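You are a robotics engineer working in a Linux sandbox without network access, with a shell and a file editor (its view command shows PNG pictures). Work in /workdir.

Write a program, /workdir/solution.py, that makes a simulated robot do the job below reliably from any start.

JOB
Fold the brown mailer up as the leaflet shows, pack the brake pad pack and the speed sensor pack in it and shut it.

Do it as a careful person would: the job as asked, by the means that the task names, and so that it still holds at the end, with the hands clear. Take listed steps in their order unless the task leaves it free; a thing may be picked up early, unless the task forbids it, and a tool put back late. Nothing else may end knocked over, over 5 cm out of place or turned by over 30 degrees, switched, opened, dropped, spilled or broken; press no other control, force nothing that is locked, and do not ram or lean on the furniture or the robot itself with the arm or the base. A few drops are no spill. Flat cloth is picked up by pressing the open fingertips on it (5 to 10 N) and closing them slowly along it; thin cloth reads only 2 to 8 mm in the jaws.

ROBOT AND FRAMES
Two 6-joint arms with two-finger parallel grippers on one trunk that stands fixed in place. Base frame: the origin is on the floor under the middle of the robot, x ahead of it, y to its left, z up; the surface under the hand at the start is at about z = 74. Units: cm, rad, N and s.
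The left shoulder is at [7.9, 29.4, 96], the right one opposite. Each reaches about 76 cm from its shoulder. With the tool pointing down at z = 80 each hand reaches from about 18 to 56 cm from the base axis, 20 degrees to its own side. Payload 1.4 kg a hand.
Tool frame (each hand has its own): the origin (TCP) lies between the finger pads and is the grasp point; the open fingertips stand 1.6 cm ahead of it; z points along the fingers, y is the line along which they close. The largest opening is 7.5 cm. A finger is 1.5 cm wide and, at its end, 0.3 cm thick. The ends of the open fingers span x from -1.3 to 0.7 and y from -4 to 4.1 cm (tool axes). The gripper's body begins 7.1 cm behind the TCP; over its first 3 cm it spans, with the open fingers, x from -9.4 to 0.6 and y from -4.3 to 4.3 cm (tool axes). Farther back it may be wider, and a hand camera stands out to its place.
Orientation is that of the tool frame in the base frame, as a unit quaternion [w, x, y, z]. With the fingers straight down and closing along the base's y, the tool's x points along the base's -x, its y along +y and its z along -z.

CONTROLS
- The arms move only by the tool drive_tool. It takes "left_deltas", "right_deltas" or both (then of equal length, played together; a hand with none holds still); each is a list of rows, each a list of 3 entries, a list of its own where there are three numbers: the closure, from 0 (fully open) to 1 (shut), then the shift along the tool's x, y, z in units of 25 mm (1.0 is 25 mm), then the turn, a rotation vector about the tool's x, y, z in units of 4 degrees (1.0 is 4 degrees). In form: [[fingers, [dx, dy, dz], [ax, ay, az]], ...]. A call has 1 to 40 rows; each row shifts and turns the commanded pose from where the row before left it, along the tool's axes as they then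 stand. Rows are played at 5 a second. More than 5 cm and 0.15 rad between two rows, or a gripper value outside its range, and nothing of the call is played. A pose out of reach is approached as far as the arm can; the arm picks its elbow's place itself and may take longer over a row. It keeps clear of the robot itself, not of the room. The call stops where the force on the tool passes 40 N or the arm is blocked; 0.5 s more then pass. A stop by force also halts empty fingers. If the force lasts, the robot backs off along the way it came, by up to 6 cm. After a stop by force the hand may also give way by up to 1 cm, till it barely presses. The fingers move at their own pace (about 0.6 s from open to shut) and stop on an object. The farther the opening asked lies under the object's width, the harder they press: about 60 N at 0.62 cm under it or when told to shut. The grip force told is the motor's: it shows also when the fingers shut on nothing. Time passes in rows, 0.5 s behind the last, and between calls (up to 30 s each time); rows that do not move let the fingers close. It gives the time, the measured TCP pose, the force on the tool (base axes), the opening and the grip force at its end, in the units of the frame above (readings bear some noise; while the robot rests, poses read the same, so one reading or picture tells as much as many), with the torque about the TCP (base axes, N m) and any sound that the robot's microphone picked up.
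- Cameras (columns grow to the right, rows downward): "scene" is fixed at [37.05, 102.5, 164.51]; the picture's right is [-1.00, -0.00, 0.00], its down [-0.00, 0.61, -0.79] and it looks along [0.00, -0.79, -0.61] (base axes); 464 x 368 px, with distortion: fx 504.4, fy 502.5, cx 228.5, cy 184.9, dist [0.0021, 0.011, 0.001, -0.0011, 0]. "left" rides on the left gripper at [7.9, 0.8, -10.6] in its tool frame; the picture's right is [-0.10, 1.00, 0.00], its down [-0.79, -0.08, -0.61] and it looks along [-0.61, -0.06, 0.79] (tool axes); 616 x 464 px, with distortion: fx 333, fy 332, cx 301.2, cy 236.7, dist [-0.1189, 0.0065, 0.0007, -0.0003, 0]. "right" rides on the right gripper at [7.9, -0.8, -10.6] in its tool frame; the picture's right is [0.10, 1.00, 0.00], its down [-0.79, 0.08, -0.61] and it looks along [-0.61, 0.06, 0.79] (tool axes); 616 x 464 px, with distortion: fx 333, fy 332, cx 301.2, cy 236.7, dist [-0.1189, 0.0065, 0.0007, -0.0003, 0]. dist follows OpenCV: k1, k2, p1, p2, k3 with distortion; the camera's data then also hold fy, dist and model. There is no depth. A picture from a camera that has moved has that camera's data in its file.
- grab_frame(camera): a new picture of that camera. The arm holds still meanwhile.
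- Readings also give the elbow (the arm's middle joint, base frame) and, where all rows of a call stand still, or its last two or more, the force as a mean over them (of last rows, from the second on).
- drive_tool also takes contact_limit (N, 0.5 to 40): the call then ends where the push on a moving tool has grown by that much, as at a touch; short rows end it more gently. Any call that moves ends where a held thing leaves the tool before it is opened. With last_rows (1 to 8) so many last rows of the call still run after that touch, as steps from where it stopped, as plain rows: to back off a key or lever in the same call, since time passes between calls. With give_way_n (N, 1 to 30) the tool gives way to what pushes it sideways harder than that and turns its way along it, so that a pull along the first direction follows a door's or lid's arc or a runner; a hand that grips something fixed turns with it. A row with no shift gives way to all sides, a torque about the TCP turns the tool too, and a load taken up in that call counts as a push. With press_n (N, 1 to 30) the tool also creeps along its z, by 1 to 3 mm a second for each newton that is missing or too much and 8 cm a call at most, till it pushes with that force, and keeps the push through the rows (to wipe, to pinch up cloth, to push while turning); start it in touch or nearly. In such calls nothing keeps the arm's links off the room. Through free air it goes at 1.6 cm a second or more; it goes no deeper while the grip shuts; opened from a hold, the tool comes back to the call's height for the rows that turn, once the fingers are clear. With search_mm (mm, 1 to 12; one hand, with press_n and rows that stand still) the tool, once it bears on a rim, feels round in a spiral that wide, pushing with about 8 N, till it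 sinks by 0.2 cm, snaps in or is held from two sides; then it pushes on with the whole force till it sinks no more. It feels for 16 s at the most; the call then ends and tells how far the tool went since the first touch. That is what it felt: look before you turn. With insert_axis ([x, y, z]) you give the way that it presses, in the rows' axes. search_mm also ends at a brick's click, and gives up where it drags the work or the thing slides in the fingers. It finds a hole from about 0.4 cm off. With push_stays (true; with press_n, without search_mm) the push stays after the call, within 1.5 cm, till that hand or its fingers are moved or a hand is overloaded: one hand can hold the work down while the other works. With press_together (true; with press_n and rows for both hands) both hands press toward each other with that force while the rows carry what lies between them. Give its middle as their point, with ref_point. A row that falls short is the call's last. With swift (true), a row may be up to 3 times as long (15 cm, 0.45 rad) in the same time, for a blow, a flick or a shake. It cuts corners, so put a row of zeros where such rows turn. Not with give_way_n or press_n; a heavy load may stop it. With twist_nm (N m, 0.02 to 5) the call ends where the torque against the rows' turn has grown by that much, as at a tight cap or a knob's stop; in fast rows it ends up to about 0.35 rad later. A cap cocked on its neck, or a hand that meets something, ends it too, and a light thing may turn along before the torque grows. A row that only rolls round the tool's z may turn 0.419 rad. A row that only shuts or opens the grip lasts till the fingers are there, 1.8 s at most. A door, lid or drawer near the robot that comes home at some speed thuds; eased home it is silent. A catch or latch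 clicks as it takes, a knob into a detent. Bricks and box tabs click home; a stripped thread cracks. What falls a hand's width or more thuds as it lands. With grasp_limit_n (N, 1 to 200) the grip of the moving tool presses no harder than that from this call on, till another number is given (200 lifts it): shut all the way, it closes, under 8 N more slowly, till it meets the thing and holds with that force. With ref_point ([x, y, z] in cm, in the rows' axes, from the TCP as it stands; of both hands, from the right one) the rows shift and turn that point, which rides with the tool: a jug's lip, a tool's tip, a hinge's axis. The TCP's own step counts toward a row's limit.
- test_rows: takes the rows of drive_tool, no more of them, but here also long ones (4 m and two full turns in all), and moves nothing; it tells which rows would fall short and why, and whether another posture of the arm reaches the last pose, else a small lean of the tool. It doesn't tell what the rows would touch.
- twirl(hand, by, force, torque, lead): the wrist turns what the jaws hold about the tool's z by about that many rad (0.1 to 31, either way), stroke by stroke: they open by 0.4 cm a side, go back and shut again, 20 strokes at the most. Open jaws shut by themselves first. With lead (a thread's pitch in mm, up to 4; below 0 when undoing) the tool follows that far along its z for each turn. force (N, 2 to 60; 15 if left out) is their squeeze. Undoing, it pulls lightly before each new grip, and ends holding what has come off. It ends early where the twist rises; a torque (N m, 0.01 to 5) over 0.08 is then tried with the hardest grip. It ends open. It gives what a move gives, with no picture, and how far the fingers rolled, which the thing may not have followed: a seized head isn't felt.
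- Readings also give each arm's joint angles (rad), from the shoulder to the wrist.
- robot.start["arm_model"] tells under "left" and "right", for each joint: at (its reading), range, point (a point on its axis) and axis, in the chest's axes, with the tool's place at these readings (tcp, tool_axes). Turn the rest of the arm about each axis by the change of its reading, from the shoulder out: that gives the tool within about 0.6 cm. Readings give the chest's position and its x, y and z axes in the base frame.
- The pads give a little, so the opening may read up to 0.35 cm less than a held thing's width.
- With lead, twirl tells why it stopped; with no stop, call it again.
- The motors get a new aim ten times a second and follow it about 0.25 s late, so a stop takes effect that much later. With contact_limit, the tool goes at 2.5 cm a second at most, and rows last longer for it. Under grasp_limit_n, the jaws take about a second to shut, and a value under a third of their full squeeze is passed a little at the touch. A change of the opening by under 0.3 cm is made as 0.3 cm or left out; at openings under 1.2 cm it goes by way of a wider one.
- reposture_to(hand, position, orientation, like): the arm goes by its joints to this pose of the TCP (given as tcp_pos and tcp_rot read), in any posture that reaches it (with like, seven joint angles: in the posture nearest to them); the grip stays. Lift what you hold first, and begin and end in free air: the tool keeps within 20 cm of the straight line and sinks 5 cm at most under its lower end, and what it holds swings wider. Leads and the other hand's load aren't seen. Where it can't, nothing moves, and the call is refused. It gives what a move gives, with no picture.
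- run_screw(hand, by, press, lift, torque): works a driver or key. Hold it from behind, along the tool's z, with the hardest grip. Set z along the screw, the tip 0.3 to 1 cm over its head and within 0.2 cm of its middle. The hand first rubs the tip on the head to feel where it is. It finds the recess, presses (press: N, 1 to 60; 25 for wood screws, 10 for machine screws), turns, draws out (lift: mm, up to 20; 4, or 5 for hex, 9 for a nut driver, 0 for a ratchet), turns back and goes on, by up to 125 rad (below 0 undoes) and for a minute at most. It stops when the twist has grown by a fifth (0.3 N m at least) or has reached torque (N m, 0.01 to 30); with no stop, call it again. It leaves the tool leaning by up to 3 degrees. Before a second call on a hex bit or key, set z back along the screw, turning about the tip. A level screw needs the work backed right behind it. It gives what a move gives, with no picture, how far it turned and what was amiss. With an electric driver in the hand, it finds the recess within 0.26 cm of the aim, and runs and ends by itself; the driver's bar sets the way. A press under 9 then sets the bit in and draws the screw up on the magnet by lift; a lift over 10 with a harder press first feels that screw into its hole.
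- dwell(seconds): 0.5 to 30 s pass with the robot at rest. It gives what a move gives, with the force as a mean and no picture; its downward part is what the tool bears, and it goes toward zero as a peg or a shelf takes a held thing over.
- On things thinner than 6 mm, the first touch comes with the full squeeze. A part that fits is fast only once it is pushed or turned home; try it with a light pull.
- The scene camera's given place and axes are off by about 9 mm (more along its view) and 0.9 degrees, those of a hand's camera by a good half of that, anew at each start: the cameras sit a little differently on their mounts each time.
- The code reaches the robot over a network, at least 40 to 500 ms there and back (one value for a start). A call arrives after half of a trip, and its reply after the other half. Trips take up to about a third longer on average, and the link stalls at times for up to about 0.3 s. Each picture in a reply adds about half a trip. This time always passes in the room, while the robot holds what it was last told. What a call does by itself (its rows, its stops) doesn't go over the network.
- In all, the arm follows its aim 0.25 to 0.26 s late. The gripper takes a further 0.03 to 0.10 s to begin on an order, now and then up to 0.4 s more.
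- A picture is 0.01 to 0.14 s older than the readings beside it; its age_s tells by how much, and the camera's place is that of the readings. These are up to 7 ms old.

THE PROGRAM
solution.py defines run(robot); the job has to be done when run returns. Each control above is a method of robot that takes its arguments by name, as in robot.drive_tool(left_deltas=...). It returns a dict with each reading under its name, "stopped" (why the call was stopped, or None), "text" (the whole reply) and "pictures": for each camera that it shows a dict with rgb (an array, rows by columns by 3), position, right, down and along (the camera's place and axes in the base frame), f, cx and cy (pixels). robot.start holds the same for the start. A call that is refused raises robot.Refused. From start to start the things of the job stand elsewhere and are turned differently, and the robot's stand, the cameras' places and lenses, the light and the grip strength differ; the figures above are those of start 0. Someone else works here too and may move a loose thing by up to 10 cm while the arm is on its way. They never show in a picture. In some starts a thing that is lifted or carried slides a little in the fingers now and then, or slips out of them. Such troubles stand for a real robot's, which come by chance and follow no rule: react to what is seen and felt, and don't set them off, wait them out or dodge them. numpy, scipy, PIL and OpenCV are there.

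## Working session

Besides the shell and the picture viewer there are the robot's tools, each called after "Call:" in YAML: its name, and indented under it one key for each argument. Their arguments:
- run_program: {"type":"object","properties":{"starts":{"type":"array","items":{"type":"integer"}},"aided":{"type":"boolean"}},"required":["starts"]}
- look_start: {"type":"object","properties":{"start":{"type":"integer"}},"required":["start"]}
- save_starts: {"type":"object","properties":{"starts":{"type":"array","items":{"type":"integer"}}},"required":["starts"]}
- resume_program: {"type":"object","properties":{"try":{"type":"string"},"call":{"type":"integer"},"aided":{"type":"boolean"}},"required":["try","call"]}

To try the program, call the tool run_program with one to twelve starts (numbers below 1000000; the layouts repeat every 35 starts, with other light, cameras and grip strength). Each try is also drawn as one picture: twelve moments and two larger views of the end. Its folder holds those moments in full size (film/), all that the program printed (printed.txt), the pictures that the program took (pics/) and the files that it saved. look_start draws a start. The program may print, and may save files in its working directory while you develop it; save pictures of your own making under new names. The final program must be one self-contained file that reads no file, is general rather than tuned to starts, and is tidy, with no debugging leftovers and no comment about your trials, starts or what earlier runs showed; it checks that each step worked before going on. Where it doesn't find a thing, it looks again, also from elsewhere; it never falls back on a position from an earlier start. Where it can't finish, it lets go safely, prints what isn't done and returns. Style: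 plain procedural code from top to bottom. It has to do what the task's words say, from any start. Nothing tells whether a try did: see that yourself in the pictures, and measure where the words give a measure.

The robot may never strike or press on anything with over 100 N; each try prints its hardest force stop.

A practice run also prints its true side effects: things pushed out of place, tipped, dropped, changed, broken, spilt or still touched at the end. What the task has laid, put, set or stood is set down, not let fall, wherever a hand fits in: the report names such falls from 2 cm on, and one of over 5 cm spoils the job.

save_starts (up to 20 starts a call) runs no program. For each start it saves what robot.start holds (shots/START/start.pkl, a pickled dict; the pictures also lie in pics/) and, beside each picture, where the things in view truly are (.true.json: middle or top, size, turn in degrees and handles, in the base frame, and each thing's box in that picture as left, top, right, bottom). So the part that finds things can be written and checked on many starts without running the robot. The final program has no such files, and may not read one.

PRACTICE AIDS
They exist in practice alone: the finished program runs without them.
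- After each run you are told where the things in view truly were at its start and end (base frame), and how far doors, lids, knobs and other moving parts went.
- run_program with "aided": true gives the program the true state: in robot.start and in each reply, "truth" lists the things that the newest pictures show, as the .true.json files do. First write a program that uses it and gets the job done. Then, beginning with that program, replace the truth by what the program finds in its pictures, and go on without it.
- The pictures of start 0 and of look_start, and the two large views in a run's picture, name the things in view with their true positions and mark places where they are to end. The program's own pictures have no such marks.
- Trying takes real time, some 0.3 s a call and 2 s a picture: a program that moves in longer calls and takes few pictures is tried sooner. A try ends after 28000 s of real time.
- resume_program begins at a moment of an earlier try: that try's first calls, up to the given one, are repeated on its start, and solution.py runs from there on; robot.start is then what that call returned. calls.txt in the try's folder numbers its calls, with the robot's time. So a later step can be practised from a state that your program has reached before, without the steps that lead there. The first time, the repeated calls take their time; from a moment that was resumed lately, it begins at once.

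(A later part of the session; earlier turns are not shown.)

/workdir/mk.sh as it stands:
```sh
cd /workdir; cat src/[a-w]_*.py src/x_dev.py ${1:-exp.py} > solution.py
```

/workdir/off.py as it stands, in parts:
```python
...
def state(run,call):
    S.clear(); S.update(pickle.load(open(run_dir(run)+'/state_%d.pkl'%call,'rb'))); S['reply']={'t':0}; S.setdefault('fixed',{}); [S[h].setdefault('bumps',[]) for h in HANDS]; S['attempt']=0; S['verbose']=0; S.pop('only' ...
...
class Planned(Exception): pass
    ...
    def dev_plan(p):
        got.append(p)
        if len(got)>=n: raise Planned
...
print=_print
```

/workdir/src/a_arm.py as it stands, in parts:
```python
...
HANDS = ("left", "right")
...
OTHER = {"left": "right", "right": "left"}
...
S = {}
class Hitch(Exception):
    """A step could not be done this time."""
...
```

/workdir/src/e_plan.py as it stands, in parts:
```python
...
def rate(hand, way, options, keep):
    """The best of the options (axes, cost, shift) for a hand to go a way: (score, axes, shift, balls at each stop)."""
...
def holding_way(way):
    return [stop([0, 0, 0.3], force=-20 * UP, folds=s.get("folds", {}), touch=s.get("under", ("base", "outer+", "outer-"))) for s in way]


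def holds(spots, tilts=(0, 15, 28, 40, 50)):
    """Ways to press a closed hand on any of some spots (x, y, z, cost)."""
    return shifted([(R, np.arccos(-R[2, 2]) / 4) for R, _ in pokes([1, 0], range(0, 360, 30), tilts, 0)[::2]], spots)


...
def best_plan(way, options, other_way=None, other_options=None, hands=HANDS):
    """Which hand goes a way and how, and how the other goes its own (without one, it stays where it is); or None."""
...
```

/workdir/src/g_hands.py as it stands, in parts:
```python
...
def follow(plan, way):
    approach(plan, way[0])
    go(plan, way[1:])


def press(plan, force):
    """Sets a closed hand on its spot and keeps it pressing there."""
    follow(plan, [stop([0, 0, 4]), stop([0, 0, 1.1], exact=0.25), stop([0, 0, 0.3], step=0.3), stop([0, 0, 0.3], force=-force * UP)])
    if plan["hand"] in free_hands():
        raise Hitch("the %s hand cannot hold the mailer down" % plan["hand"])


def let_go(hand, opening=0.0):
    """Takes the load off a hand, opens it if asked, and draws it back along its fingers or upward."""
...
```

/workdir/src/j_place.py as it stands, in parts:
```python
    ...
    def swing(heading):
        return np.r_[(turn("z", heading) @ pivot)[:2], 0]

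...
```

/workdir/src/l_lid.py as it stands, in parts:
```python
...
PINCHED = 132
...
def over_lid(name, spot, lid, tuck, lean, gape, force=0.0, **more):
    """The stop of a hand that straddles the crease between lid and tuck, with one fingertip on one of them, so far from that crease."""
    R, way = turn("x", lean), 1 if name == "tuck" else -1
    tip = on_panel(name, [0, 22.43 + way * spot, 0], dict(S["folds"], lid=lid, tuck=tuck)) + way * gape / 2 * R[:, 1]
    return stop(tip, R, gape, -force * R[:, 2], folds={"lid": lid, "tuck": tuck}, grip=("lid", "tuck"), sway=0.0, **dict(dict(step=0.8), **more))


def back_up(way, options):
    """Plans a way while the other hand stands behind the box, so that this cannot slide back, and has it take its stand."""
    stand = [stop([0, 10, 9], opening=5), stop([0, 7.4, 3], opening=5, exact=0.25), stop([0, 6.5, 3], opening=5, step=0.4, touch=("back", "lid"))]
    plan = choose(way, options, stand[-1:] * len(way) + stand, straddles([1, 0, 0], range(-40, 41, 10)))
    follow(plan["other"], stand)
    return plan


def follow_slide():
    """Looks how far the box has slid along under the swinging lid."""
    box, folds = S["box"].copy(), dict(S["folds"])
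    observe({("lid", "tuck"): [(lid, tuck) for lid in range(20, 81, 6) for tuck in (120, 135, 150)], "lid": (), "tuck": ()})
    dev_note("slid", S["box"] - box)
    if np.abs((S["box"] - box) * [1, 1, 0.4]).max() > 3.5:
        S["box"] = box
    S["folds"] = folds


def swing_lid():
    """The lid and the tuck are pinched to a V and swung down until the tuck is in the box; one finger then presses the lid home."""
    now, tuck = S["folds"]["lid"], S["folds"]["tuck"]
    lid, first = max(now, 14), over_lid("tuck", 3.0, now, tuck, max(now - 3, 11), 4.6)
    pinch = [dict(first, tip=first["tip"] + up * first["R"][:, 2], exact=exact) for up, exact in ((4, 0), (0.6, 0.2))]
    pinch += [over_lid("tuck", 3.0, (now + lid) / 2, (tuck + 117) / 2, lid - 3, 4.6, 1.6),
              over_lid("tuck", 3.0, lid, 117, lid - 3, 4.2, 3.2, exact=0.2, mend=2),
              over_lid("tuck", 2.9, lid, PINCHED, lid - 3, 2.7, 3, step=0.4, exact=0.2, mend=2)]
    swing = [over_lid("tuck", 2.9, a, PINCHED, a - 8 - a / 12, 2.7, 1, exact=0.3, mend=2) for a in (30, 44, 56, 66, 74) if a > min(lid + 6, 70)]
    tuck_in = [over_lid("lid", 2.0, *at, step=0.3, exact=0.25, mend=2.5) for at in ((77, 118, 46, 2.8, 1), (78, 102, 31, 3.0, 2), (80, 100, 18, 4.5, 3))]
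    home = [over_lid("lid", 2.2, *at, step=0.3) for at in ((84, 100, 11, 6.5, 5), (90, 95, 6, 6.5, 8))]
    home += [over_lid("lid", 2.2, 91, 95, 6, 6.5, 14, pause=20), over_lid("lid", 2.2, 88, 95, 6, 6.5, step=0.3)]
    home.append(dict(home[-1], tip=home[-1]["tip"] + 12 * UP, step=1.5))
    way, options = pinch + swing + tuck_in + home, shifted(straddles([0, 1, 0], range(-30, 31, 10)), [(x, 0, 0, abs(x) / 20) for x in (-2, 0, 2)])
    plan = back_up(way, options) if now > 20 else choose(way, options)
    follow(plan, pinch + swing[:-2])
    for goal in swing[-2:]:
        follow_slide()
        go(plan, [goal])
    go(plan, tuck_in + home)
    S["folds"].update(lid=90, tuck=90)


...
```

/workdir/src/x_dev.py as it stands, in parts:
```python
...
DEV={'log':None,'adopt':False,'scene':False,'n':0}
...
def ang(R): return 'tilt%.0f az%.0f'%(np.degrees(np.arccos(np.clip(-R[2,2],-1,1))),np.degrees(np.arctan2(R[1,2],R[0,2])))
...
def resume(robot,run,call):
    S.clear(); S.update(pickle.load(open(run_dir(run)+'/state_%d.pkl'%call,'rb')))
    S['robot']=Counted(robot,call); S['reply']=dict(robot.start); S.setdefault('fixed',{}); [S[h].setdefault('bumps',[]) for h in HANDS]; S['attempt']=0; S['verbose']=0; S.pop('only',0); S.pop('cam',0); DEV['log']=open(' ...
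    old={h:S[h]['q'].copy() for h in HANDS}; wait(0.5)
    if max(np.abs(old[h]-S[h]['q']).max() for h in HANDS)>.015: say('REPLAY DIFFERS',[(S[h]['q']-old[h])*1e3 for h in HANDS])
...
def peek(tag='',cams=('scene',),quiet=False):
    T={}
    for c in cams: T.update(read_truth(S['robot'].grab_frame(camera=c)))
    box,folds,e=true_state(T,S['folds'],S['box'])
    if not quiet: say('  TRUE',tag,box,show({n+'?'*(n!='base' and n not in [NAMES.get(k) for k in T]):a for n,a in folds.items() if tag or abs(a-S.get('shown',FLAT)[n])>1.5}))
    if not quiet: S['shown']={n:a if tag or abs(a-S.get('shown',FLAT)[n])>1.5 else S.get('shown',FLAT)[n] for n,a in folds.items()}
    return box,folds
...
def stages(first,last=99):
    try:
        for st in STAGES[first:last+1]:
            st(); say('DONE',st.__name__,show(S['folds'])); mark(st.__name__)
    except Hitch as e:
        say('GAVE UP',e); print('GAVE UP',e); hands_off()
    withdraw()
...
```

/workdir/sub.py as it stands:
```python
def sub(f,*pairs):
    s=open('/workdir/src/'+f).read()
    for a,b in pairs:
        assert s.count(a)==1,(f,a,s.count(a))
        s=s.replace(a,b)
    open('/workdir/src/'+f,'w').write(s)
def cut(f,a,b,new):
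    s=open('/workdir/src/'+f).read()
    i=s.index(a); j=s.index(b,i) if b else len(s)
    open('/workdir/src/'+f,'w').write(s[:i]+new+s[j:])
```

Call:
resume_program:
  try: "166_start64"
  call: 675
  aided: true

```text
start 64: the program ran to its end; ended at 1520 s after 89 calls; force stops 0; side effects: none; picture: runs/168_start64/film.png
truly, at the start (base frame, cm): brown mailer middle [39.9, 13.7, 74.1], turned -169.0 degrees; brake pad pack middle [44.4, 36.4, 74.8], turned -109.0 degrees; brown mailer inside top [40.0, 13.3, 74.3], turned -169.0 degrees; speed sensor pack middle [37.7, -23.9, 74.8], turned 37.0 degrees; brown mailer right lid wing middle [32.9, -4.9, 74.1], turned to 0.0 degrees (shut 90.0, open 0.0); brown mailer right back ear middle [30.2, 3.3, 74.1], turned to 0.0 degrees (shut 90.0, open 0.0); brown mailer lid middle [43.0, -2.9, 74.1], turned to -0.0 degrees (shut 90.0, open 0.0); brown mailer tuck flap middle [44.5, -10.8, 74.1], turned to -0.0 degrees (shut 90.0, open 0.0); brown mailer right wall top middle [24.7, 10.9, 74.1], turned to -0.0 degrees (shut 90.0, open 0.0); brown mailer right inner wall middle [21.5, 10.3, 74.1], turned to -0.0 degrees (shut 90.0, open 0.0); brown mailer right outer wall middle [27.8, 11.5, 74.1], turned to -0.0 degrees (shut 90.0, open 0.0); brown mailer back wall middle [41.5, 5.3, 74.1], turned to -0.0 degrees (shut 90.0, open 0.0); brown mailer left lid wing middle [53.2, -1.1, 74.1], turned to 0.0 degrees (shut 90.0, open 0.0); brown mailer right front ear middle [27.0, 19.9, 74.1], turned to -0.0 degrees (shut 90.0, open 0.0); brown mailer left back ear middle [52.7, 7.6, 74.1], turned to 0.0 degrees (shut 90.0, open 0.0); brown mailer front wall middle [38.3, 22.1, 74.1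], turned to 0.0 degrees (shut 90.0, open 0.0)
truly, at the end (base frame, cm): brown mailer right wall top middle [38.8, -8.7, 80.0], turned to 82.1 degrees (shut 90.0, open 0.0); brown mailer left wall top middle [39.1, 9.4, 80.0], turned to 81.2 degrees (shut 90.0, open 0.0); brown mailer right outer wall middle [38.8, -9.0, 77.1], turned to 89.6 degrees (shut 90.0, open 0.0); brown mailer left outer wall middle [39.1, 9.7, 77.1], turned to 89.6 degrees (shut 90.0, open 0.0); brown mailer right inner wall middle [38.8, -8.3, 77.2], turned to 97.1 degrees (shut 90.0, open 0.0); brown mailer right lid wing middle [38.8, -7.7, 77.6], turned to 93.8 degrees (shut 90.0, open 0.0); brown mailer left inner wall middle [39.1, 9.0, 77.2], turned to 98.0 degrees (shut 90.0, open 0.0); brown mailer left lid wing middle [39.1, 8.5, 77.6], turned to 92.5 degrees (shut 90.0, open 0.0); brown mailer lid middle [39.0, 0.3, 79.7], turned to 90.9 degrees (shut 90.0, open 0.0); brown mailer front wall middle [33.3, 0.5, 77.0], turned to 89.1 degrees (shut 90.0, open 0.0); brown mailer tuck flap middle [33.6, 0.4, 77.0], turned to 88.7 degrees (shut 90.0, open 0.0); brown mailer back wall middle [44.5, 0.2, 77.1], turned to 91.3 degrees (shut 90.0, open 0.0)
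truly, parts that move: brown mailer right lid wing turns from 90 (shut) to 0 (open) degrees: 0 at the start, 0 to 94 on the way, 93.8 at the end; brown mailer right back ear turns from 90 (shut) to 0 (open) degrees: 0 at the start, 0 to 89.5 on the way, 89.5 at the end; brown mailer lid turns from 90 (shut) to 0 (open) degrees: -0 at the start, -1.4 to 91.1 on the way, 90.9 at the end; brown mailer tuck flap turns from 90 (shut) to 0 (open) degrees: -0 at the start, -0 to 144.9 on the way, 88.7 at the end; brown mailer right wall top turns from 90 (shut) to 0 (open) degrees: -0 at the start, -0 to 82.1 on the way, 82.1 at the end; brown mailer right inner wall turns from 90 (shut) to 0 (open) degrees: -0 at the start, -0 to 97.2 on the way, 97.1 at the end; brown mailer right outer wall turns from 90 (shut) to 0 (open) degrees: -0 at the start, -0 to 89.6 on the way, 89.6 at the end; brown mailer back wall turns from 90 (shut) to 0 (open) degrees: -0 at the start, -0 to 91.3 on the way, 91.3 at the end
```

```bash
cd /workdir; grep -v "before settle" runs/168_start64/log.txt | cut -c1-200
```

```text
t1395 plan right 0.36 [0. 0. 0.] tilt10 az180 
t1403  obs679 lr 0.95  [ 40.5  -0.1 -90.1] err[ 0.3 -0.7 -0.9] wing-=87/93 
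t1410 [-0.   5.3 19.4] r tip [ 0.1  5.2 19.6] F [ 3.1 -4.3  0.5] op 4.6 0.0
t1410   TRUE  [ 40.3   0.6 -89.2] front=90 back=90 tuck=66 fe+?=90 be+=90 wing+=94 outer+=90 top+=82 inner+=97 fe-?=90 be-?=90 wing-=93 outer-?=90 top-=81 inner-=98
t1412 [ 0.   3.7 17.1] r tip [ 0.5  3.6 17.5] F [-7.2 11.3  4.1] op 4.6 0.1
t1412   TRUE  [ 40.3   0.6 -89.3] lid=5 tuck=88
t1419 [-0.   2.8 15.2] r tip [-0.1  3.1 15.2] F [-6.9  6.2  4. ] op 4.3 0.0
t1419   TRUE  [ 40.4   0.8 -89.6] tuck=118
t1424 [ 0.   2.6 14.6] r tip [-0.1  2.7 14.5] F [-3.1  2.8  0.3] op 2.75 2.4
t1424   TRUE  [ 40.5   0.7 -89.4] lid=10 tuck=132
t1430 [ 0.   0.5 13.2] r tip [-0.1  0.4 13.5] F [ 5.1 -0.8  5. ] op 2.58 3.6
t1430   TRUE  [ 39.4   0.5 -89.4] back=91 lid=18 tuck=138
t1436 [-0.  -1.1 11.7] r tip [-0.1 -1.1 11.9] F [ 1.5 -1.7  6.5] op 2.57 2.1
t1436   TRUE  [ 39.3   0.4 -89.7] lid=33 tuck=143
t1443 [ 0.  -2.2 10.2] r tip [-0.2 -2.3 10.1] F [-1.8 -2.7  6.4] op 2.6 3.7
t1443   TRUE  [ 39.5   0.5 -89.7] lid=49
t1443  obs718 lr 0.96  [ 39.8  -0.3 -90.9] err[ 0.3 -0.7 -1.2] tuck=115/142 lid=51/50 wing-=88/93 
t1443 slid [-0.7 -0.2 -0.8]
t1451 [-0.  -2.8  8.7] r tip [-0.1 -2.8  8.7] F [ 0.8 -2.7  7.3] op 2.6 3.5
t1451   TRUE  [ 39.3   0.4 -90.3] lid=63 tuck=139
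t1451  obs726 lr 0.92  [ 39.6  -0.3 -91.3] err[ 0.2 -0.7 -1. ] tuck=121/139 lid=65/63 wing-=87/93 
t1451 slid [-0.2 -0.  -0.4]
t1457 [-0.  -3.1  7.5] r tip [-0.  -3.1  7.6] F [ 4.7 -3.6  4.1] op 2.58 3.0
t1457   TRUE  [ 39.3   0.2 -90.4] lid=72 tuck=135
t1464 [-0.  -4.   7.2] r tip [-0.2 -4.   7.1] F [-0.6  0.9  4.7] op 2.69 3.3
t1464   TRUE  [ 39.2   0.4 -90.7] lid=77 tuck=121
t1471 [-0.  -4.3  7.2] r tip [-0.2 -4.3  7.2] F [-1.5  0.3  6.6] op 2.84 1.3
t1471   TRUE  [ 39.3   0.5 -91.1] tuck=102
t1476 [ 0.  -5.3  7. ] r tip [ 0.  -5.3  7.1] F [-0.5  1.5  4. ] op 4.36 1.1
t1476   TRUE  [ 39.    0.4 -91.1] lid=80 tuck=99
t1478 [ 0.  -6.2  6.4] r tip [ 0.1 -5.7  6.6] F [ 6.5 -5.8  2.9] op 6.49 0.4
t1478   TRUE  [ 39.    0.4 -91.1] lid=82 tuck=97
t1481 [ 0.  -6.3  5.8] r tip [ 0.2 -5.9  5.6] F [ 5.9 -6.5  4.8] op 6.49 0.5
t1481   TRUE  [ 39.    0.4 -91.2] lid=91 tuck=88
t1504 [ 0.  -6.3  5.7] r tip [ 0.2 -6.   5.5] F [-3.4  3.   4.4] op 6.5 1.2
t1504   TRUE  [ 39.    0.4 -91. ] 
t1506 [-0.  -6.3  6.1] r tip [ 0.  -6.4  6.6] F [-0.3 -0.5 -4.4] op 6.48 0.2
t1506   TRUE  [ 39.    0.3 -91. ] 
t1509 [-0.  -6.3 18.1] r tip [-0.3 -5.8 18.6] F [ 0.3 -1.3 -4.1] op 6.48 0.1
t1509   TRUE  [ 39.    0.3 -91. ] 
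t1509   TRUE end [ 39.    0.3 -91. ] front=89 back=91 lid=91 tuck=89 fe+=90 be+?=90 wing+=94 outer+=90 top+=82 inner+=97 fe-?=90 be-?=90 wing-=92 outer-=90 top-=81 inner-=98
t1518   TRUE end [ 39.    0.3 -91. ] front=89 back=91 lid=91 tuck=89 fe+?=90 be+?=90 wing+=94 outer+=90 top+=82 inner+=97 fe-?=90 be-?=90 wing-=92 outer-=90 top-=81 inner-=98
```

```bash
cd /workdir && cat > exp.py <<'E'
_go=go
def go(plan,way):
    if any(s.get('pause')==20 for s in way) and not DEV.get('once'):
        DEV['once']=1
        _go(plan,[over_lid("tuck",2.9,50,PINCHED,38,2.7,1),over_lid("tuck",2.9,45,95,38,6)]); S.update(verbose=2,cam=('scene',))
        raise Hitch('test')
    _go(plan,way)
def run(robot):
    resume(robot,'166_start64',675)
    stages(6); peek('end',('left','right','scene'))
E
sh mk.sh
```

```text
(no output)
```

Call:
resume_program:
  try: "166_start64"
  call: 675
  aided: true

```text
start 64: the program ran to its end; ended at 1596 s after 63 calls; force stops 0; side effects: none; picture: runs/169_start64/film.png
truly, at the start (base frame, cm): brown mailer middle [39.9, 13.7, 74.1], turned -169.0 degrees; brake pad pack middle [44.4, 36.4, 74.8], turned -109.0 degrees; brown mailer inside top [40.0, 13.3, 74.3], turned -169.0 degrees; speed sensor pack middle [37.7, -23.9, 74.8], turned 37.0 degrees; brown mailer right lid wing middle [32.9, -4.9, 74.1], turned to 0.0 degrees (shut 90.0, open 0.0); brown mailer right back ear middle [30.2, 3.3, 74.1], turned to 0.0 degrees (shut 90.0, open 0.0); brown mailer lid middle [43.0, -2.9, 74.1], turned to -0.0 degrees (shut 90.0, open 0.0); brown mailer tuck flap middle [44.5, -10.8, 74.1], turned to -0.0 degrees (shut 90.0, open 0.0); brown mailer right wall top middle [24.7, 10.9, 74.1], turned to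 -0.0 degrees (shut 90.0, open 0.0); brown mailer right inner wall middle [21.5, 10.3, 74.1], turned to -0.0 degrees (shut 90.0, open 0.0); brown mailer right outer wall middle [27.8, 11.5, 74.1], turned to -0.0 degrees (shut 90.0, open 0.0); brown mailer back wall middle [41.5, 5.3, 74.1], turned to -0.0 degrees (shut 90.0, open 0.0); brown mailer left lid wing middle [53.2, -1.1, 74.1], turned to 0.0 degrees (shut 90.0, open 0.0); brown mailer right front ear middle [27.0, 19.9, 74.1], turned to -0.0 degrees (shut 90.0, open 0.0); brown mailer left back ear middle [52.7, 7.6, 74.1], turned to 0.0 degrees (shut 90.0, open 0.0); brown mailer front wall middle [38.3, 22.1, 74.1], turned to 0.0 degrees (shut 90.0, open 0.0)
truly, at the end (base frame, cm): brown mailer middle [40.5, -0.1, 74.1], turned -92.0 degrees; brake pad pack middle [40.8, 2.9, 75.1], turned 177.0 degrees; brown mailer inside top [40.9, -0.1, 74.3], turned -92.0 degrees; speed sensor pack middle [40.5, -3.5, 75.1], turned -2.0 degrees; brown mailer right lid wing middle [40.6, -8.2, 82.9], turned to 93.9 degrees (shut 90.0, open 0.0); brown mailer left lid wing middle [41.1, 8.0, 82.9], turned to 92.6 degrees (shut 90.0, open 0.0); brown mailer right wall top middle [40.2, -9.1, 80.0], turned to 82.1 degrees (shut 90.0, open 0.0); brown mailer left wall top middle [40.8, 8.9, 80.0], turned to 81.1 degrees (shut 90.0, open 0.0); brown mailer right outer wall middle [40.2, -9.5, 77.1], turned to 89.6 degrees (shut 90.0, open 0.0); brown mailer right inner wall middle [40.2, -8.8, 77.2], turned to 97.2 degrees (shut 90.0, open 0.0); brown mailer left outer wall middle [40.8, 9.2, 77.1], turned to 89.6 degrees (shut 90.0, open 0.0); brown mailer tuck flap middle [36.9, 0.0, 86.9], turned to 85.2 degrees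 (shut 90.0, open 0.0); brown mailer lid middle [42.5, -0.2, 84.2], turned to 39.0 degrees (shut 90.0, open 0.0); brown mailer back wall middle [46.1, -0.3, 77.1], turned to 90.9 degrees (shut 90.0, open 0.0); brown mailer front wall middle [34.9, 0.1, 77.0], turned to 90.4 degrees (shut 90.0, open 0.0)
truly, parts that move: brown mailer right lid wing turns from 90 (shut) to 0 (open) degrees: 0 at the start, 0 to 94 on the way, 93.9 at the end; brown mailer right back ear turns from 90 (shut) to 0 (open) degrees: 0 at the start, 0 to 89.5 on the way, 89.5 at the end; brown mailer lid turns from 90 (shut) to 0 (open) degrees: -0 at the start, -1.4 to 70.5 on the way, 39 at the end; brown mailer tuck flap turns from 90 (shut) to 0 (open) degrees: -0 at the start, -0 to 142.4 on the way, 85.2 at the end; brown mailer right wall top turns from 90 (shut) to 0 (open) degrees: -0 at the start, -0 to 82.1 on the way, 82.1 at the end; brown mailer right inner wall turns from 90 (shut) to 0 (open) degrees: -0 at the start, -0 to 97.2 on the way, 97.2 at the end; brown mailer right outer wall turns from 90 (shut) to 0 (open) degrees: -0 at the start, -0 to 89.6 on the way, 89.6 at the end; brown mailer back wall turns from 90 (shut) to 0 (open) degrees: -0 at the start, -0 to 91.3 on the way, 90.9 at the end
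shut the lid: test
shut the lid: the hands need more room for this
shut the lid: the hands need more room for this
shut the lid: the hands need more room for this
shut the lid: the hands need more room for this
GAVE UP could not shut the lid
```

```bash
cd /workdir; grep -v "before settle" runs/169_start64/log.txt | cut -c1-160 | head -90
```

```text
t1395 gapes []
t1395 plan right 0.36 [0. 0. 0.] tilt10 az180 
t1403  obs679 lr 0.95  [ 40.5  -0.1 -90.1] err[ 0.3 -0.7 -0.9] wing-=87/93 
t1424 STOP row 4 (right hand): the held thing left the tool 
t1436 STOP row 4 (right hand): the held thing left the tool 
t1438 STOP row 2 (right hand): the held thing left the tool 
t1441  obs709 lr 0.88  [ 39.8  -0.7 -90.2] err[ 0.2 -0.8 -0.8] tuck=140/142 lid=50/48 wing-=87/93 
t1441 slid [-0.7 -0.6 -0.1]
t1445 STOP row 1 (right hand): the held thing left the tool 
t1445  obs713 lr 0.90  [ 39.5  -1.  -90.2] err[ 0.3 -0.9 -1.1] tuck=123/141 lid=60/58 wing-=86/93 
t1445 slid [-0.3 -0.3  0.1]
t1454 STOP row 4 (right hand): the held thing left the tool 
t1456 ! shut the lid: test
t1457 [-0.2 -1.8 13.5] r tip [-0.1 -1.9 13.5] F [-0.9  0.2 -2.7] op 6.04 0.0
t1460 [ 1.  -5.7 18.5] r tip [ 0.6 -5.7 18.7] F [ 1.6  1.  -5.4] op 7.44 0.1
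t1468  obs725 lr 0.95  [ 40.8  -1.1 -92.6] err[ 0.3 -0.9 -0.8] wing+=99/94 tuck=82/85 lid=40/39 
t1468 MARK shut the lid call 725
t1468 gapes []
t1468 home [  37.5    0.  -134. ] 0.2699838176819854
t1468 ! shut the lid: the hands need more room for this
t1468  obs727 lr 0.95  [ 40.7  -1.  -92.6] err[ 0.2 -0.9 -0.7] wing+=98/94 tuck=83/85 lid=40/39 
t1468 MARK shut the lid call 727
t1468 gapes []
t1468 home [  37.5    0.  -134. ] 0.1995303381671082
t1468 ! shut the lid: the hands need more room for this
t1532  obs731 lr 0.93  [ 40.9  -1.  -92.6] err[ 0.4 -0.8 -0.8] wing+=98/94 tuck=82/85 lid=40/39 
t1532 MARK shut the lid call 731
t1532 gapes []
t1532 home [  37.5    0.  -134. ] 0.13100793778004244
t1532 ! shut the lid: the hands need more room for this
t1532  obs733 lr 0.93  [ 40.8  -1.  -92.6] err[ 0.3 -0.9 -0.8] wing+=97/94 tuck=82/85 lid=40/39 
t1532 MARK shut the lid call 733
t1532 gapes []
t1532 home [  37.5    0.  -134. ] 0.07528845138245249
t1532 ! shut the lid: the hands need more room for this
t1532  obs735 lr 0.93  [ 40.8  -1.  -92.6] err[ 0.3 -0.9 -0.7] wing+=99/94 tuck=82/85 lid=39/39 
t1532 MARK shut the lid call 735
t1532 gapes []
t1532 GAVE UP could not shut the lid
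t1532 ! GAVE UP could not shut the lid
t1532   TRUE end [ 40.5  -0.1 -91.9] front=90 back=91 lid=39 tuck=85 fe+?=90 be+?=90 wing+=94 outer+=90 top+=82 inner+=97 fe-?=90 be-?=90 wing-=93 outer-=90 top
```

```bash
cd /workdir && cat off.py; cat > t9.py <<'E'
exec(open('/workdir/off.py').read())
state('169_start64',725)
print(S['box'],S['folds']['lid'])
got={}
def ch(way,options,ow=None,oo=None,hands=HANDS):
    got.update(way=way,options=options,ow=ow,oo=oo); raise Hitch('x')
choose=ch
try: swing_lid()
except Hitch: pass
for h in HANDS:
    a=rate(h,got['way'],got['options'],40); b=rate(h,got['ow'],got['oo'],40)
    print(h,[(round(p['score'],2),ang(p['axes'])) for p in a[:6]],'|',[(round(p['score'],2),ang(p['axes'])) for p in b[:6]])
    for k in (-3,-2,-1): print([(round(p['score'],2),ang(p['axes'])) for p in rate(h,[got['ow'][k]],got['oo'],5)])
E
python3 t9.py
```

```text
import glob
exec(compile(''.join(open(f).read() for f in sorted(glob.glob('/workdir/src/[a-w]_*.py'))+['/workdir/src/x_dev.py']),'all','exec'))
def play(aims,**o):
    for h,s in aims.items():
        a=S[h]; a['aim'],a['asked']=s[-1]; a['opening']=a['asked']; a['q']=S[h].get('last',a['aim']); a['lag']=np.zeros(6)
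    S['reply']['t']+=.2*max(len(s) for s in aims.values())+.7
    return True
_af=against_friction
def against_friction(hand,route):
    S[hand]['last']=route[-1][0]; return _af(hand,route)
def settle(*a,**k): pass
def wait(s): pass
def mark(*a): pass
def look(hand): return {'hand':hand}
def developed(v): return v
def track(*a,**k): return True
def sight_pack(*a,**k): return {'miss':9}
def note_pack(name,views):
    S['packs'][name]=dict(S['true'][name]); return True
_cp=carry_pack
def carry_pack(name,plan,half,goal,height):
    for h in HANDS: S[h]['squeeze']=50
    _cp(name,plan,half,goal,height)
    S['true'][name].update(at=to_room([goal[0],goal[1],goal[3]]),yaw=goal[2]+S['box'][2]); say('carried',name[:5],S['true'][name]['at'])
_pp=draw_nearer
def draw_nearer(name):
    p=S['true'][name]; _pp(name); h='left' if p['at'][1]>0 else 'right'; t=np.array([36,22*SIDE[h],TABLE])-p['at']; p['at']=p['at']+t*min(1,11/np.linalg.norm(t)); say('pulled',name[:5],p['at'])
_go=go
def go(plan,way):
    _go(plan,way)
    if way and way[-1]['opening']<1.1 and way[-1]['opening']>.8: S['clicks']=1
def layout(n):
    import json
    class R: start=pickle.load(open('/workdir/shots/%d/start.pkl'%n,'rb'))
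    set_up(R); S['reply']=dict(S['reply']); S['robot']=Fake(); T={}
    for f in glob.glob('/workdir/shots/%d/pics/*.true.json'%n):
        d=json.load(open(f))
        for t in (d if isinstance(d,list) else d.get('things',[])): T[t['name']]=t
    S['true']={k:dict(at=np.r_[T[k]['centre'][:2],TABLE],yaw=T[k]['yaw'],size=PACKS[k]) for k in PACKS}
    S['packs']=copy.deepcopy(S['true']); S['box']=np.r_[T['brown mailer']['centre'][:2],T['brown mailer']['yaw']]
    m=glob.glob('/workdir/maps/%d.pkl'%n)
    if m: S['inside'],S['apart']=pickle.load(open(m[0],'rb'))
    else: S['inside']=GRID[...,0]-22
def survey(): pass
def state(run,call):
    S.clear(); S.update(pickle.load(open(run_dir(run)+'/state_%d.pkl'%call,'rb'))); S['reply']={'t':0}; S.setdefault('fixed',{}); [S[h].setdefault('bumps',[]) for h in HANDS]; S['attempt']=0; S['verbose']=0; S.pop('only',0); S.pop('cam',0); S['robot']=Fake(); S['true']=copy.deepcopy(S['packs'])
_choose=choose
def choose(way,options,*a,**k):
    try: return _choose(way,options,*a,**k)
    except Hitch:
        if S.get('why',1):
            for h in HANDS: print(' why',h,'each',[len(rate(h,[s],options,999)) for s in way],'cum',[len(rate(h,way[:i+1],options,999)) for i in range(len(way))],'other',len(rate(OTHER[h],a[0],a[1],999)) if a and a[0] else '')
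        raise
class Fake:
    n=0; start={'t':0}
    def grab_frame(s,**k): return {}
def resume(robot,run,call): state(run,call); S['robot']=Fake()
def peek(*a,**k): return S['box'],S['folds']
def rep(*a,**k): pass
class Planned(Exception): pass
def score_of(f,n=1):
    """scores of the first n plans that f makes"""
    global dev_plan
    import copy
    got=[]; old=dev_plan; keep=copy.deepcopy({k:v for k,v in S.items() if k!='robot'}); S['why']=0
    def dev_plan(p):
        got.append(p)
        if len(got)>=n: raise Planned
    try: f()
    except (Planned,Hitch): pass
    dev_plan=old; S.pop('hold',None); S.update(keep)
    return got
def explain(hand,way,options,top=2):
    """per stop: joint room, body gap, card clearance (and which) for the best options"""
    res=[]
    for o in options:
        row=[]
        for s in in_room(dict(axes=o[0],shift=o[2] if len(o)>2 else np.zeros(3)),way):
            q,room=inverse(hand,s['tip']-TIP*s['R'][:,2],s['R'])
            row.append((q,(room-.03)/.15,(gap_to_body(hand,q)-.8-np.linalg.norm(s['force'])/8)/2.5,s))
        if min(min(r[1],r[2]) for r in row)<-1.5: continue
        cl=[clearance(*arm_balls(hand,r[0],r[3]['opening']),r[3]) for r in row]
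        res.append((min(min(r[1],r[2],c) for r,c in zip(row,cl)),o,row,cl))
    for sc,o,row,cl in sorted(res,key=lambda r:-r[0])[:top]:
        out=[]
        for k,(r,c) in enumerate(zip(row,cl)):
            if min(r[1],r[2],c)<max(sc+.3,.5):
                if c<min(r[1],r[2]):
                    C,rad=arm_balls(hand,r[0],r[3]['opening']); at=r[3]; worst=(9,)
                    for n in list(PANELS):
                        if n in at.get('grip',()) or n in at.get('touch',()) or n in at.get('clasp',()): continue
                        g=dict(gaps_to_card(to_mailer(C,at.get('box')),dict(S['folds'],**at.get('folds',{}))))[n]-rad
                        if n in SWAYING: g=g-at.get('sway',.1)*np.maximum(C[:,2]-77,0)
                        g=g/np.where(np.arange(len(rad))<FINGERS,.5,1.3); i=g.argmin()
                        worst=min(worst,(g[i],n,'fing' if i<FINGERS else 'body' if i<FINGERS+14 else 'cam' if i<FINGERS+17 else 'arm'))
                    out.append('%d:%.1f %s'%(k,c,'/'.join(worst[1:]) if worst[0]<c+.05 else 'touched/table'))
                else: out.append('%d:%s%.1f'%(k,'joint' if r[1]<r[2] else 'chest',min(r[1],r[2]))+(' q%s'%r[0][3:].round(1) if r[1]<r[2] else ''))
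        print(' %s %.2f %s |'%(hand,sc,ang(o[0])),'; '.join(out))
def why(f,top=2):
    global choose
    old=choose
    def choose(way,options,ow=None,oo=None,hands=HANDS):
        for h in hands: explain(h,way,options,top)
        if ow:
            print(' other:')
            for h in hands: explain(OTHER[h],ow,oo,1)
        raise Planned
    try: f()
    except Planned: pass
    choose=old
print=_print
[ 40.8  -1.1 -92.6] 40.49249026055228
left [(np.float64(0.29), 'tilt0 az0'), (np.float64(0.26), 'tilt10 az0'), (np.float64(0.29), 'tilt0 az0'), (np.float64(0.29), 'tilt0 az0'), (np.float64(0.26), 'tilt20 az0'), (np.float64(0.26), 'tilt10 az0')] | []
[]
[]
[]
right [(np.float64(0.29), 'tilt0 az0'), (np.float64(0.26), 'tilt10 az180'), (np.float64(0.29), 'tilt0 az0'), (np.float64(0.29), 'tilt0 az0'), (np.float64(0.26), 'tilt20 az180'), (np.float64(0.26), 'tilt10 az180')] | []
[(np.float64(0.37), 'tilt20 az90')]
[]
[]
```

```bash
cd /workdir && python3 - <<'E'
exec(open('/workdir/sub.py').read())
cut('l_lid.py','def back_up(','def follow_slide','''def pinned_for(way, options):
    """Plans a way while the other hand presses on a side wall, so that the box cannot slide, and has it press there."""
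    walls = tuple(name + mark for name in ("outer", "top", "inner") for mark in "+-")
    spots = [(side * 9.1, y, 6.0, abs(y) / 30) for side in (1, -1) for y in (-4, -2, 0, 2, 4)]
    plan = best_plan(way, options, [dict(s, touch=walls, force=s["force"] / 3) for s in holding_way(way[:5])], holds(spots, (30, 45, 60)))
    if plan:
        dev_plan(plan)
        press(plan["other"], 6)
    return plan


''')
sub('l_lid.py',('''    plan = back_up(way, options) if now > 20 else choose(way, options)
    follow(plan, pinch + swing[:-2])
''','''    # The push on the tuck runs along the lid, and would shove the box away if the lid leans already.
    pinned = now > 20 and pinned_for(way, options)
    plan = pinned or choose(way, options)
    follow(plan, pinch)
    if pinned:
        let_go(OTHER[plan["hand"]])
    go(plan, swing[:-2])
'''))
E
sed -n '/^def pinned_for/,/^def lid_gape/p' src/l_lid.py | head -16
cat > t9.py <<'E'
exec(open('/workdir/off.py').read())
import time
for r,c in (('169_start64',725),('166_start64',724),('166_start64',804),('166_start64',842)):
    state(r,c); t=time.time()
    print(S['box'],S['folds']['lid'])
    swing_lid(); print(time.time()-t)
E
python3 t9.py
```

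```text
def pinned_for(way, options):
    """Plans a way while the other hand presses on a side wall, so that the box cannot slide, and has it press there."""
    walls = tuple(name + mark for name in ("outer", "top", "inner") for mark in "+-")
    spots = [(side * 9.1, y, 6.0, abs(y) / 30) for side in (1, -1) for y in (-4, -2, 0, 2, 4)]
    plan = best_plan(way, options, [dict(s, touch=walls, force=s["force"] / 3) for s in holding_way(way[:5])], holds(spots, (30, 45, 60)))
    if plan:
        dev_plan(plan)
        press(plan["other"], 6)
    return plan


def follow_slide():
    """Looks how far the box has slid along under the swinging lid."""
    box, folds = S["box"].copy(), dict(S["folds"])
    observe({("lid", "tuck"): [(lid, tuck) for lid in range(20, 81, 6) for tuck in (120, 135, 150)], "lid": (), "tuck": ()})
    dev_note("slid", S["box"] - box)
[ 40.8  -1.1 -92.6] 40.49249026055228
t0 plan left 0.29 [0. 0. 0.] tilt0 az0 | [9.1 0.  6. ] tilt30 az-150
t19 slid [0. 0. 0.]
t20 slid [0. 0. 0.]
1.306757926940918
[  33.1  -10.3 -156.9] 27.4942891626795
t0 plan left 0.07 [0. 0. 0.] tilt0 az0 | [9.1 4.  6. ] tilt45 az-120
t19 slid [0. 0. 0.]
t20 slid [0. 0. 0.]
0.6757748126983643
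[  35.4  -16.1 -157.5] 51.29846220683176
t0 plan left 0.32 [0. 0. 0.] tilt0 az0 | [9.1 0.  6. ] tilt45 az-120
t18 slid [0. 0. 0.]
t20 slid [0. 0. 0.]
0.9840445518493652
[  37.4  -20.2 -157.6] 48.40208113251511
t0 plan right 0.08 [0. 0. 0.] tilt20 az180 | [-9.1 -2.   6. ] tilt60 az60
t19 slid [0. 0. 0.]
t21 slid [0. 0. 0.]
0.4302067756652832
```

```bash
cd /workdir && sed -i 's/(side \* 9.1, y, 6.0, abs(y) \/ 30)/(side * 9.1, y, 5.8, abs(y) \/ 30)/' src/l_lid.py && sh mk.sh
```

```text
(no output)
```

Call:
resume_program:
  try: "166_start64"
  call: 675
  aided: true

```text
start 64: the program ran to its end; ended at 1752 s after 183 calls; force stops 0; side effects: none; picture: runs/170_start64/film.png
truly, at the start (base frame, cm): brown mailer middle [39.9, 13.7, 74.1], turned -169.0 degrees; brake pad pack middle [44.4, 36.4, 74.8], turned -109.0 degrees; brown mailer inside top [40.0, 13.3, 74.3], turned -169.0 degrees; speed sensor pack middle [37.7, -23.9, 74.8], turned 37.0 degrees; brown mailer right lid wing middle [32.9, -4.9, 74.1], turned to 0.0 degrees (shut 90.0, open 0.0); brown mailer right back ear middle [30.2, 3.3, 74.1], turned to 0.0 degrees (shut 90.0, open 0.0); brown mailer lid middle [43.0, -2.9, 74.1], turned to -0.0 degrees (shut 90.0, open 0.0); brown mailer tuck flap middle [44.5, -10.8, 74.1], turned to -0.0 degrees (shut 90.0, open 0.0); brown mailer right wall top middle [24.7, 10.9, 74.1], turned to -0.0 degrees (shut 90.0, open 0.0); brown mailer right inner wall middle [21.5, 10.3, 74.1], turned to -0.0 degrees (shut 90.0, open 0.0); brown mailer right outer wall middle [27.8, 11.5, 74.1], turned to -0.0 degrees (shut 90.0, open 0.0); brown mailer back wall middle [41.5, 5.3, 74.1], turned to -0.0 degrees (shut 90.0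, open 0.0); brown mailer left lid wing middle [53.2, -1.1, 74.1], turned to 0.0 degrees (shut 90.0, open 0.0); brown mailer right front ear middle [27.0, 19.9, 74.1], turned to -0.0 degrees (shut 90.0, open 0.0); brown mailer left back ear middle [52.7, 7.6, 74.1], turned to 0.0 degrees (shut 90.0, open 0.0); brown mailer front wall middle [38.3, 22.1, 74.1], turned to 0.0 degrees (shut 90.0, open 0.0)
truly, at the end (base frame, cm): brown mailer right wall top middle [38.0, -9.4, 80.0], turned to 82.2 degrees (shut 90.0, open 0.0); brown mailer right outer wall middle [38.0, -9.8, 77.1], turned to 89.6 degrees (shut 90.0, open 0.0); brown mailer right inner wall middle [38.1, -9.0, 77.2], turned to 97.0 degrees (shut 90.0, open 0.0); brown mailer right lid wing middle [38.1, -8.5, 77.6], turned to 93.7 degrees (shut 90.0, open 0.0); brown mailer left wall top middle [38.8, 8.6, 80.0], turned to 81.5 degrees (shut 90.0, open 0.0); brown mailer left outer wall middle [38.9, 8.9, 77.1], turned to 89.6 degrees (shut 90.0, open 0.0); brown mailer left lid wing middle [38.9, 7.7, 77.6], turned to 92.4 degrees (shut 90.0, open 0.0); brown mailer lid middle [38.5, -0.4, 79.7], turned to 91.4 degrees (shut 90.0, open 0.0); brown mailer back wall middle [44.0, -0.7, 77.1], turned to 91.0 degrees (shut 90.0, open 0.0); brown mailer tuck flap middle [33.1, -0.2, 76.9], turned to 88.2 degrees (shut 90.0, open 0.0); brown mailer front wall middle [32.8, -0.2, 77.0], turned to 89.4 degrees (shut 90.0, open 0.0)
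truly, parts that move: brown mailer right lid wing turns from 90 (shut) to 0 (open) degrees: 0 at the start, 0 to 94 on the way, 93.7 at the end; brown mailer right back ear turns from 90 (shut) to 0 (open) degrees: 0 at the start, 0 to 89.5 on the way, 89.5 at the end; brown mailer lid turns from 90 (shut) to 0 (open) degrees: -0 at the start, -1.4 to 91.5 on the way, 91.4 at the end; brown mailer tuck flap turns from 90 (shut) to 0 (open) degrees: -0 at the start, -0 to 146.7 on the way, 88.2 at the end; brown mailer right wall top turns from 90 (shut) to 0 (open) degrees: -0 at the start, -0 to 82.2 on the way, 82.2 at the end; brown mailer right inner wall turns from 90 (shut) to 0 (open) degrees: -0 at the start, -0 to 97.2 on the way, 97 at the end; brown mailer right outer wall turns from 90 (shut) to 0 (open) degrees: -0 at the start, -0 to 90 on the way, 89.6 at the end; brown mailer back wall turns from 90 (shut) to 0 (open) degrees: -0 at the start, -0 to 91.3 on the way, 91 at the end
shut the lid: test
```

```bash
cd /workdir; grep -v "before settle" runs/170_start64/log.txt | cut -c1-130 | sed -n '/test/,$p' | head -70
```

```text
t1454 ! shut the lid: test
t1455 [ 0.  -1.9 13.9] r tip [ 0.1 -1.9 13.9] F [-2.2  0.9 -3.6] op 6.02 0.0
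t1458 [ 1.2 -5.8 19. ] r tip [ 1.1 -5.9 19.7] F [ 0.6  1.5 -4.8] op 7.42 0.1
t1465  obs725 lr 0.96  [ 38.3  -1.6 -92.2] err[ 0.3 -0.8 -1. ] wing-=88/93 tuck=85/88 lid=36/35 
t1465 MARK shut the lid call 725
t1465 gapes []
t1465 plan left 0.25 [0. 0. 0.] tilt0 az0 | [9.1 2.  5.8] tilt30 az-150
t1472  obs728 lr 0.95  [ 38.2  -1.5 -92.2] err[ 0.2 -0.8 -0.8] tuck=85/88 wing-=89/93 
t1476 [9.1 2.  6.9] r tip [9.1 1.9 6.8] F [-2.  10.3 -2.8] op 0.0 37.5
t1477 [9.1 2.  6.1] r tip [9.  2.  6.6] F [ 1.1 -1.   3.9] op 0.0 37.0
t1479 [9.1 2.  6.1] r tip [9.1 2.  6.4] F [ 2.5 -9.9  9.6] op 0.0 37.0
t1487  obs734 l 0.82  [ 38.2  -1.6 -92.3] err[ 0.2 -0.9 -1. ] tuck=84/88 wing-=89/93 
t1494 [ 0.  -1.8 15.2] l tip [ 0.  -1.8 15.4] F [ 7.3  5.4 -0.5] op 4.6 0.0
t1494   TRUE  [ 38.   -0.8 -91.3] front=90 back=91 lid=36 tuck=88 fe+?=90 be+?=90 wing+=94 outer+=90 top+=82 inner+=97 fe-?=90 be-
t1496 [ 0. -1. 14.] l tip [-0.2 -1.4 13.7] F [ 0.8 -2.2  4.8] op 4.6 0.0
t1496   TRUE  [ 38.   -0.8 -91.3] lid=39 tuck=107
t1502 [-0.  -0.5 13.4] l tip [-0.  -0.5 13.3] F [-5.5 -4.1  4.1] op 4.31 0.3
t1502   TRUE  [ 38.   -0.7 -91.3] lid=32 tuck=121
t1503 [-0.  -0.4 12.8] l tip [ 0.1 -0.5 12.8] F [ 1.  -1.8  6.7] op 2.49 1.0
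t1503   TRUE  [ 38.   -0.7 -91.6] lid=37 tuck=134
t1505 [8.9 2.  6.4] r tip [9.  2.  6.6] F [ 0.5 -4.4  2.1] op 0.0 37.2
t1507 [10.3  2.9 12.7] r tip [10.4  3.2 12.8] F [-1.6  0.  -4.7] op 0.0 36.5
t1508 [-0.  -1.2 11.7] l tip [ 0.  -1.2 11.8] F [-1.3 -0.4  3.5] op 2.56 2.8
t1508   TRUE  [ 38.1  -0.7 -91.4] lid=45
t1510 [ 0.  -2.2 10.1] l tip [-0.1 -2.4 10.2] F [3.7 2.3 2.8] op 2.55 2.2
t1510   TRUE  [ 38.2  -0.6 -91.5] lid=56
t1510  obs758 lr 0.92  [ 38.3  -1.4 -93. ] err[ 0.1 -0.8 -1.4] tuck=131/132 lid=56/56 wing-=89/92 
t1510 slid [ 0.1  0.3 -0.7]
t1515 [-0.  -2.8  8.7] l tip [ 0.  -3.   8.9] F [-6.  -5.   5.7] op 2.56 2.5
t1515   TRUE  [ 38.4  -0.4 -92.2] lid=66 tuck=130
t1515  obs763 lr 0.91  [ 38.5  -1.3 -93.4] err[ 0.1 -0.9 -1.3] tuck=129/130 lid=66/66 wing-=89/92 
t1515 slid [ 0.2  0.1 -0.4]
t1518 [-0.  -3.1  7.5] l tip [-0.  -3.3  7.6] F [ 1.2 -0.2  4.8] op 2.56 2.2
t1518   TRUE  [ 38.7  -0.3 -92.6] lid=73 tuck=128
t1525 [ 0.  -4.   7.1] l tip [-0.1 -4.   7.4] F [-0.3  2.2  6.6] op 2.6 0.0
t1525   TRUE  [ 38.7  -0.3 -92.4] lid=77 tuck=109
t1531 [ 0.  -4.4  7.2] l tip [-0.1 -4.3  7.2] F [ 7.9  4.1 -0.2] op 2.92 0.8
t1531   TRUE  [ 38.7  -0.3 -92.3] lid=79 tuck=99
t1535 [ 0.  -5.3  7. ] l tip [ 0.  -5.1  6.8] F [-1.8 -0.5 -3. ] op 4.35 1.2
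t1535   TRUE  [ 38.4  -0.3 -92.9] lid=82 tuck=97
t1537 [ 0.  -6.2  6.4] l tip [ 0.  -5.6  5.9] F [-8.7 -6.2  2.6] op 6.47 0.6
t1537   TRUE  [ 38.4  -0.3 -92.9] lid=88 tuck=92
t1539 [ 0.  -6.3  5.8] l tip [ 0.1 -5.7  5.6] F [-6.9 -7.5  8. ] op 6.46 0.1
t1539   TRUE  [ 38.4  -0.3 -92.8] lid=91 tuck=89
t1563 [-0.  -6.3  5.6] l tip [ 0.  -5.6  5.6] F [ 5.8  3.  10.1] op 6.47 0.4
t1563   TRUE  [ 38.4  -0.3 -92.8] 
t1565 [ 0.  -6.3  6.1] l tip [-0.1 -6.4  6. ] F [-1.4  0.8 -5.1] op 6.46 0.1
t1565   TRUE  [ 38.4  -0.3 -92.9] 
t1568 [ 0.  -6.3 18.1] l tip [ 0.1 -6.1 18. ] F [-0.3  0.7 -4. ] op 6.46 0.0
t1568   TRUE  [ 38.4  -0.3 -92.9] 
t1580  obs794 lr 0.94  [ 38.3  -1.2 -93.7] err[-0.1 -0.9 -0.8] wing-=89/92 lid=84/91 tuck=92/89 
t1580 MARK shut the lid call 794
t1593  obs797 r 0.88  [ 38.3  -1.1 -93.9] err[-0.1 -0.8 -1. ] wing-=89/92 lid=82/91 tuck=92/89 
t1603  obs800 l 0.79  [ 38.5  -1.1 -94. ] err[ 0.1 -0.8 -1.1] wing-=89/92 lid=83/91 
t1603 gapes [-2.1  3.8]
t1603 plan left 1.00 [0. 0. 0.] tilt15 az90 
t1610  obs803 lr 0.90  [ 38.4  -1.  -93.8] err[ 0.1 -0.7 -0.9] lid=81/91 wing-=89/92 
t1613 [ 0.  -3.3  8.6] l tip [-0.  -3.3  8.5] F [-1.2 -1.7  4. ] op 0.0 43.2
t1613   TRUE  [ 38.4  -0.3 -92.9] 
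t1615 [ 0.  -3.4  7.6] l tip [-0.5 -3.8  6.8] F [-0.4  1.1  3.9] op 0.0 43.0
t1615   TRUE  [ 38.4  -0.3 -92.9] 
t1617 [ 0.  -3.5  6.5] l tip [-0.7 -4.3  6.1] F [0.4 0.1 4.1] op 0.0 43.2
t1617   TRUE  [ 38.4  -0.3 -92.9] 
t1641 [ 0.  -3.5  6.2] l tip [-0.6 -4.3  6. ] F [-6.3 -5.9 16.6] op 0.0 43.3
t1641   TRUE  [ 38.4  -0.4 -92.5] 
t1643 [-0.  -3.5  6.7] l tip [ 0.1 -3.5  6.7] F [-1.1  0.4 -3.5] op 0.0 43.5
t1643   TRUE  [ 38.5  -0.4 -92.6] lid=87 tuck=93
t1646 [ 0.  -3.3 11.9] l tip [ 0.2 -3.4 12.1] F [ 0.5  0.4 -5.4] op 0.0 43.2
t1646   TRUE  [ 38.5  -0.4 -92.7] lid=81 tuck=97
t1652  obs821 lr 0.90  [ 38.5  -1.3 -93.4] err[ 0.  -0.9 -0.6] wing-=89/92 lid=81/81 tuck=91/97 
```

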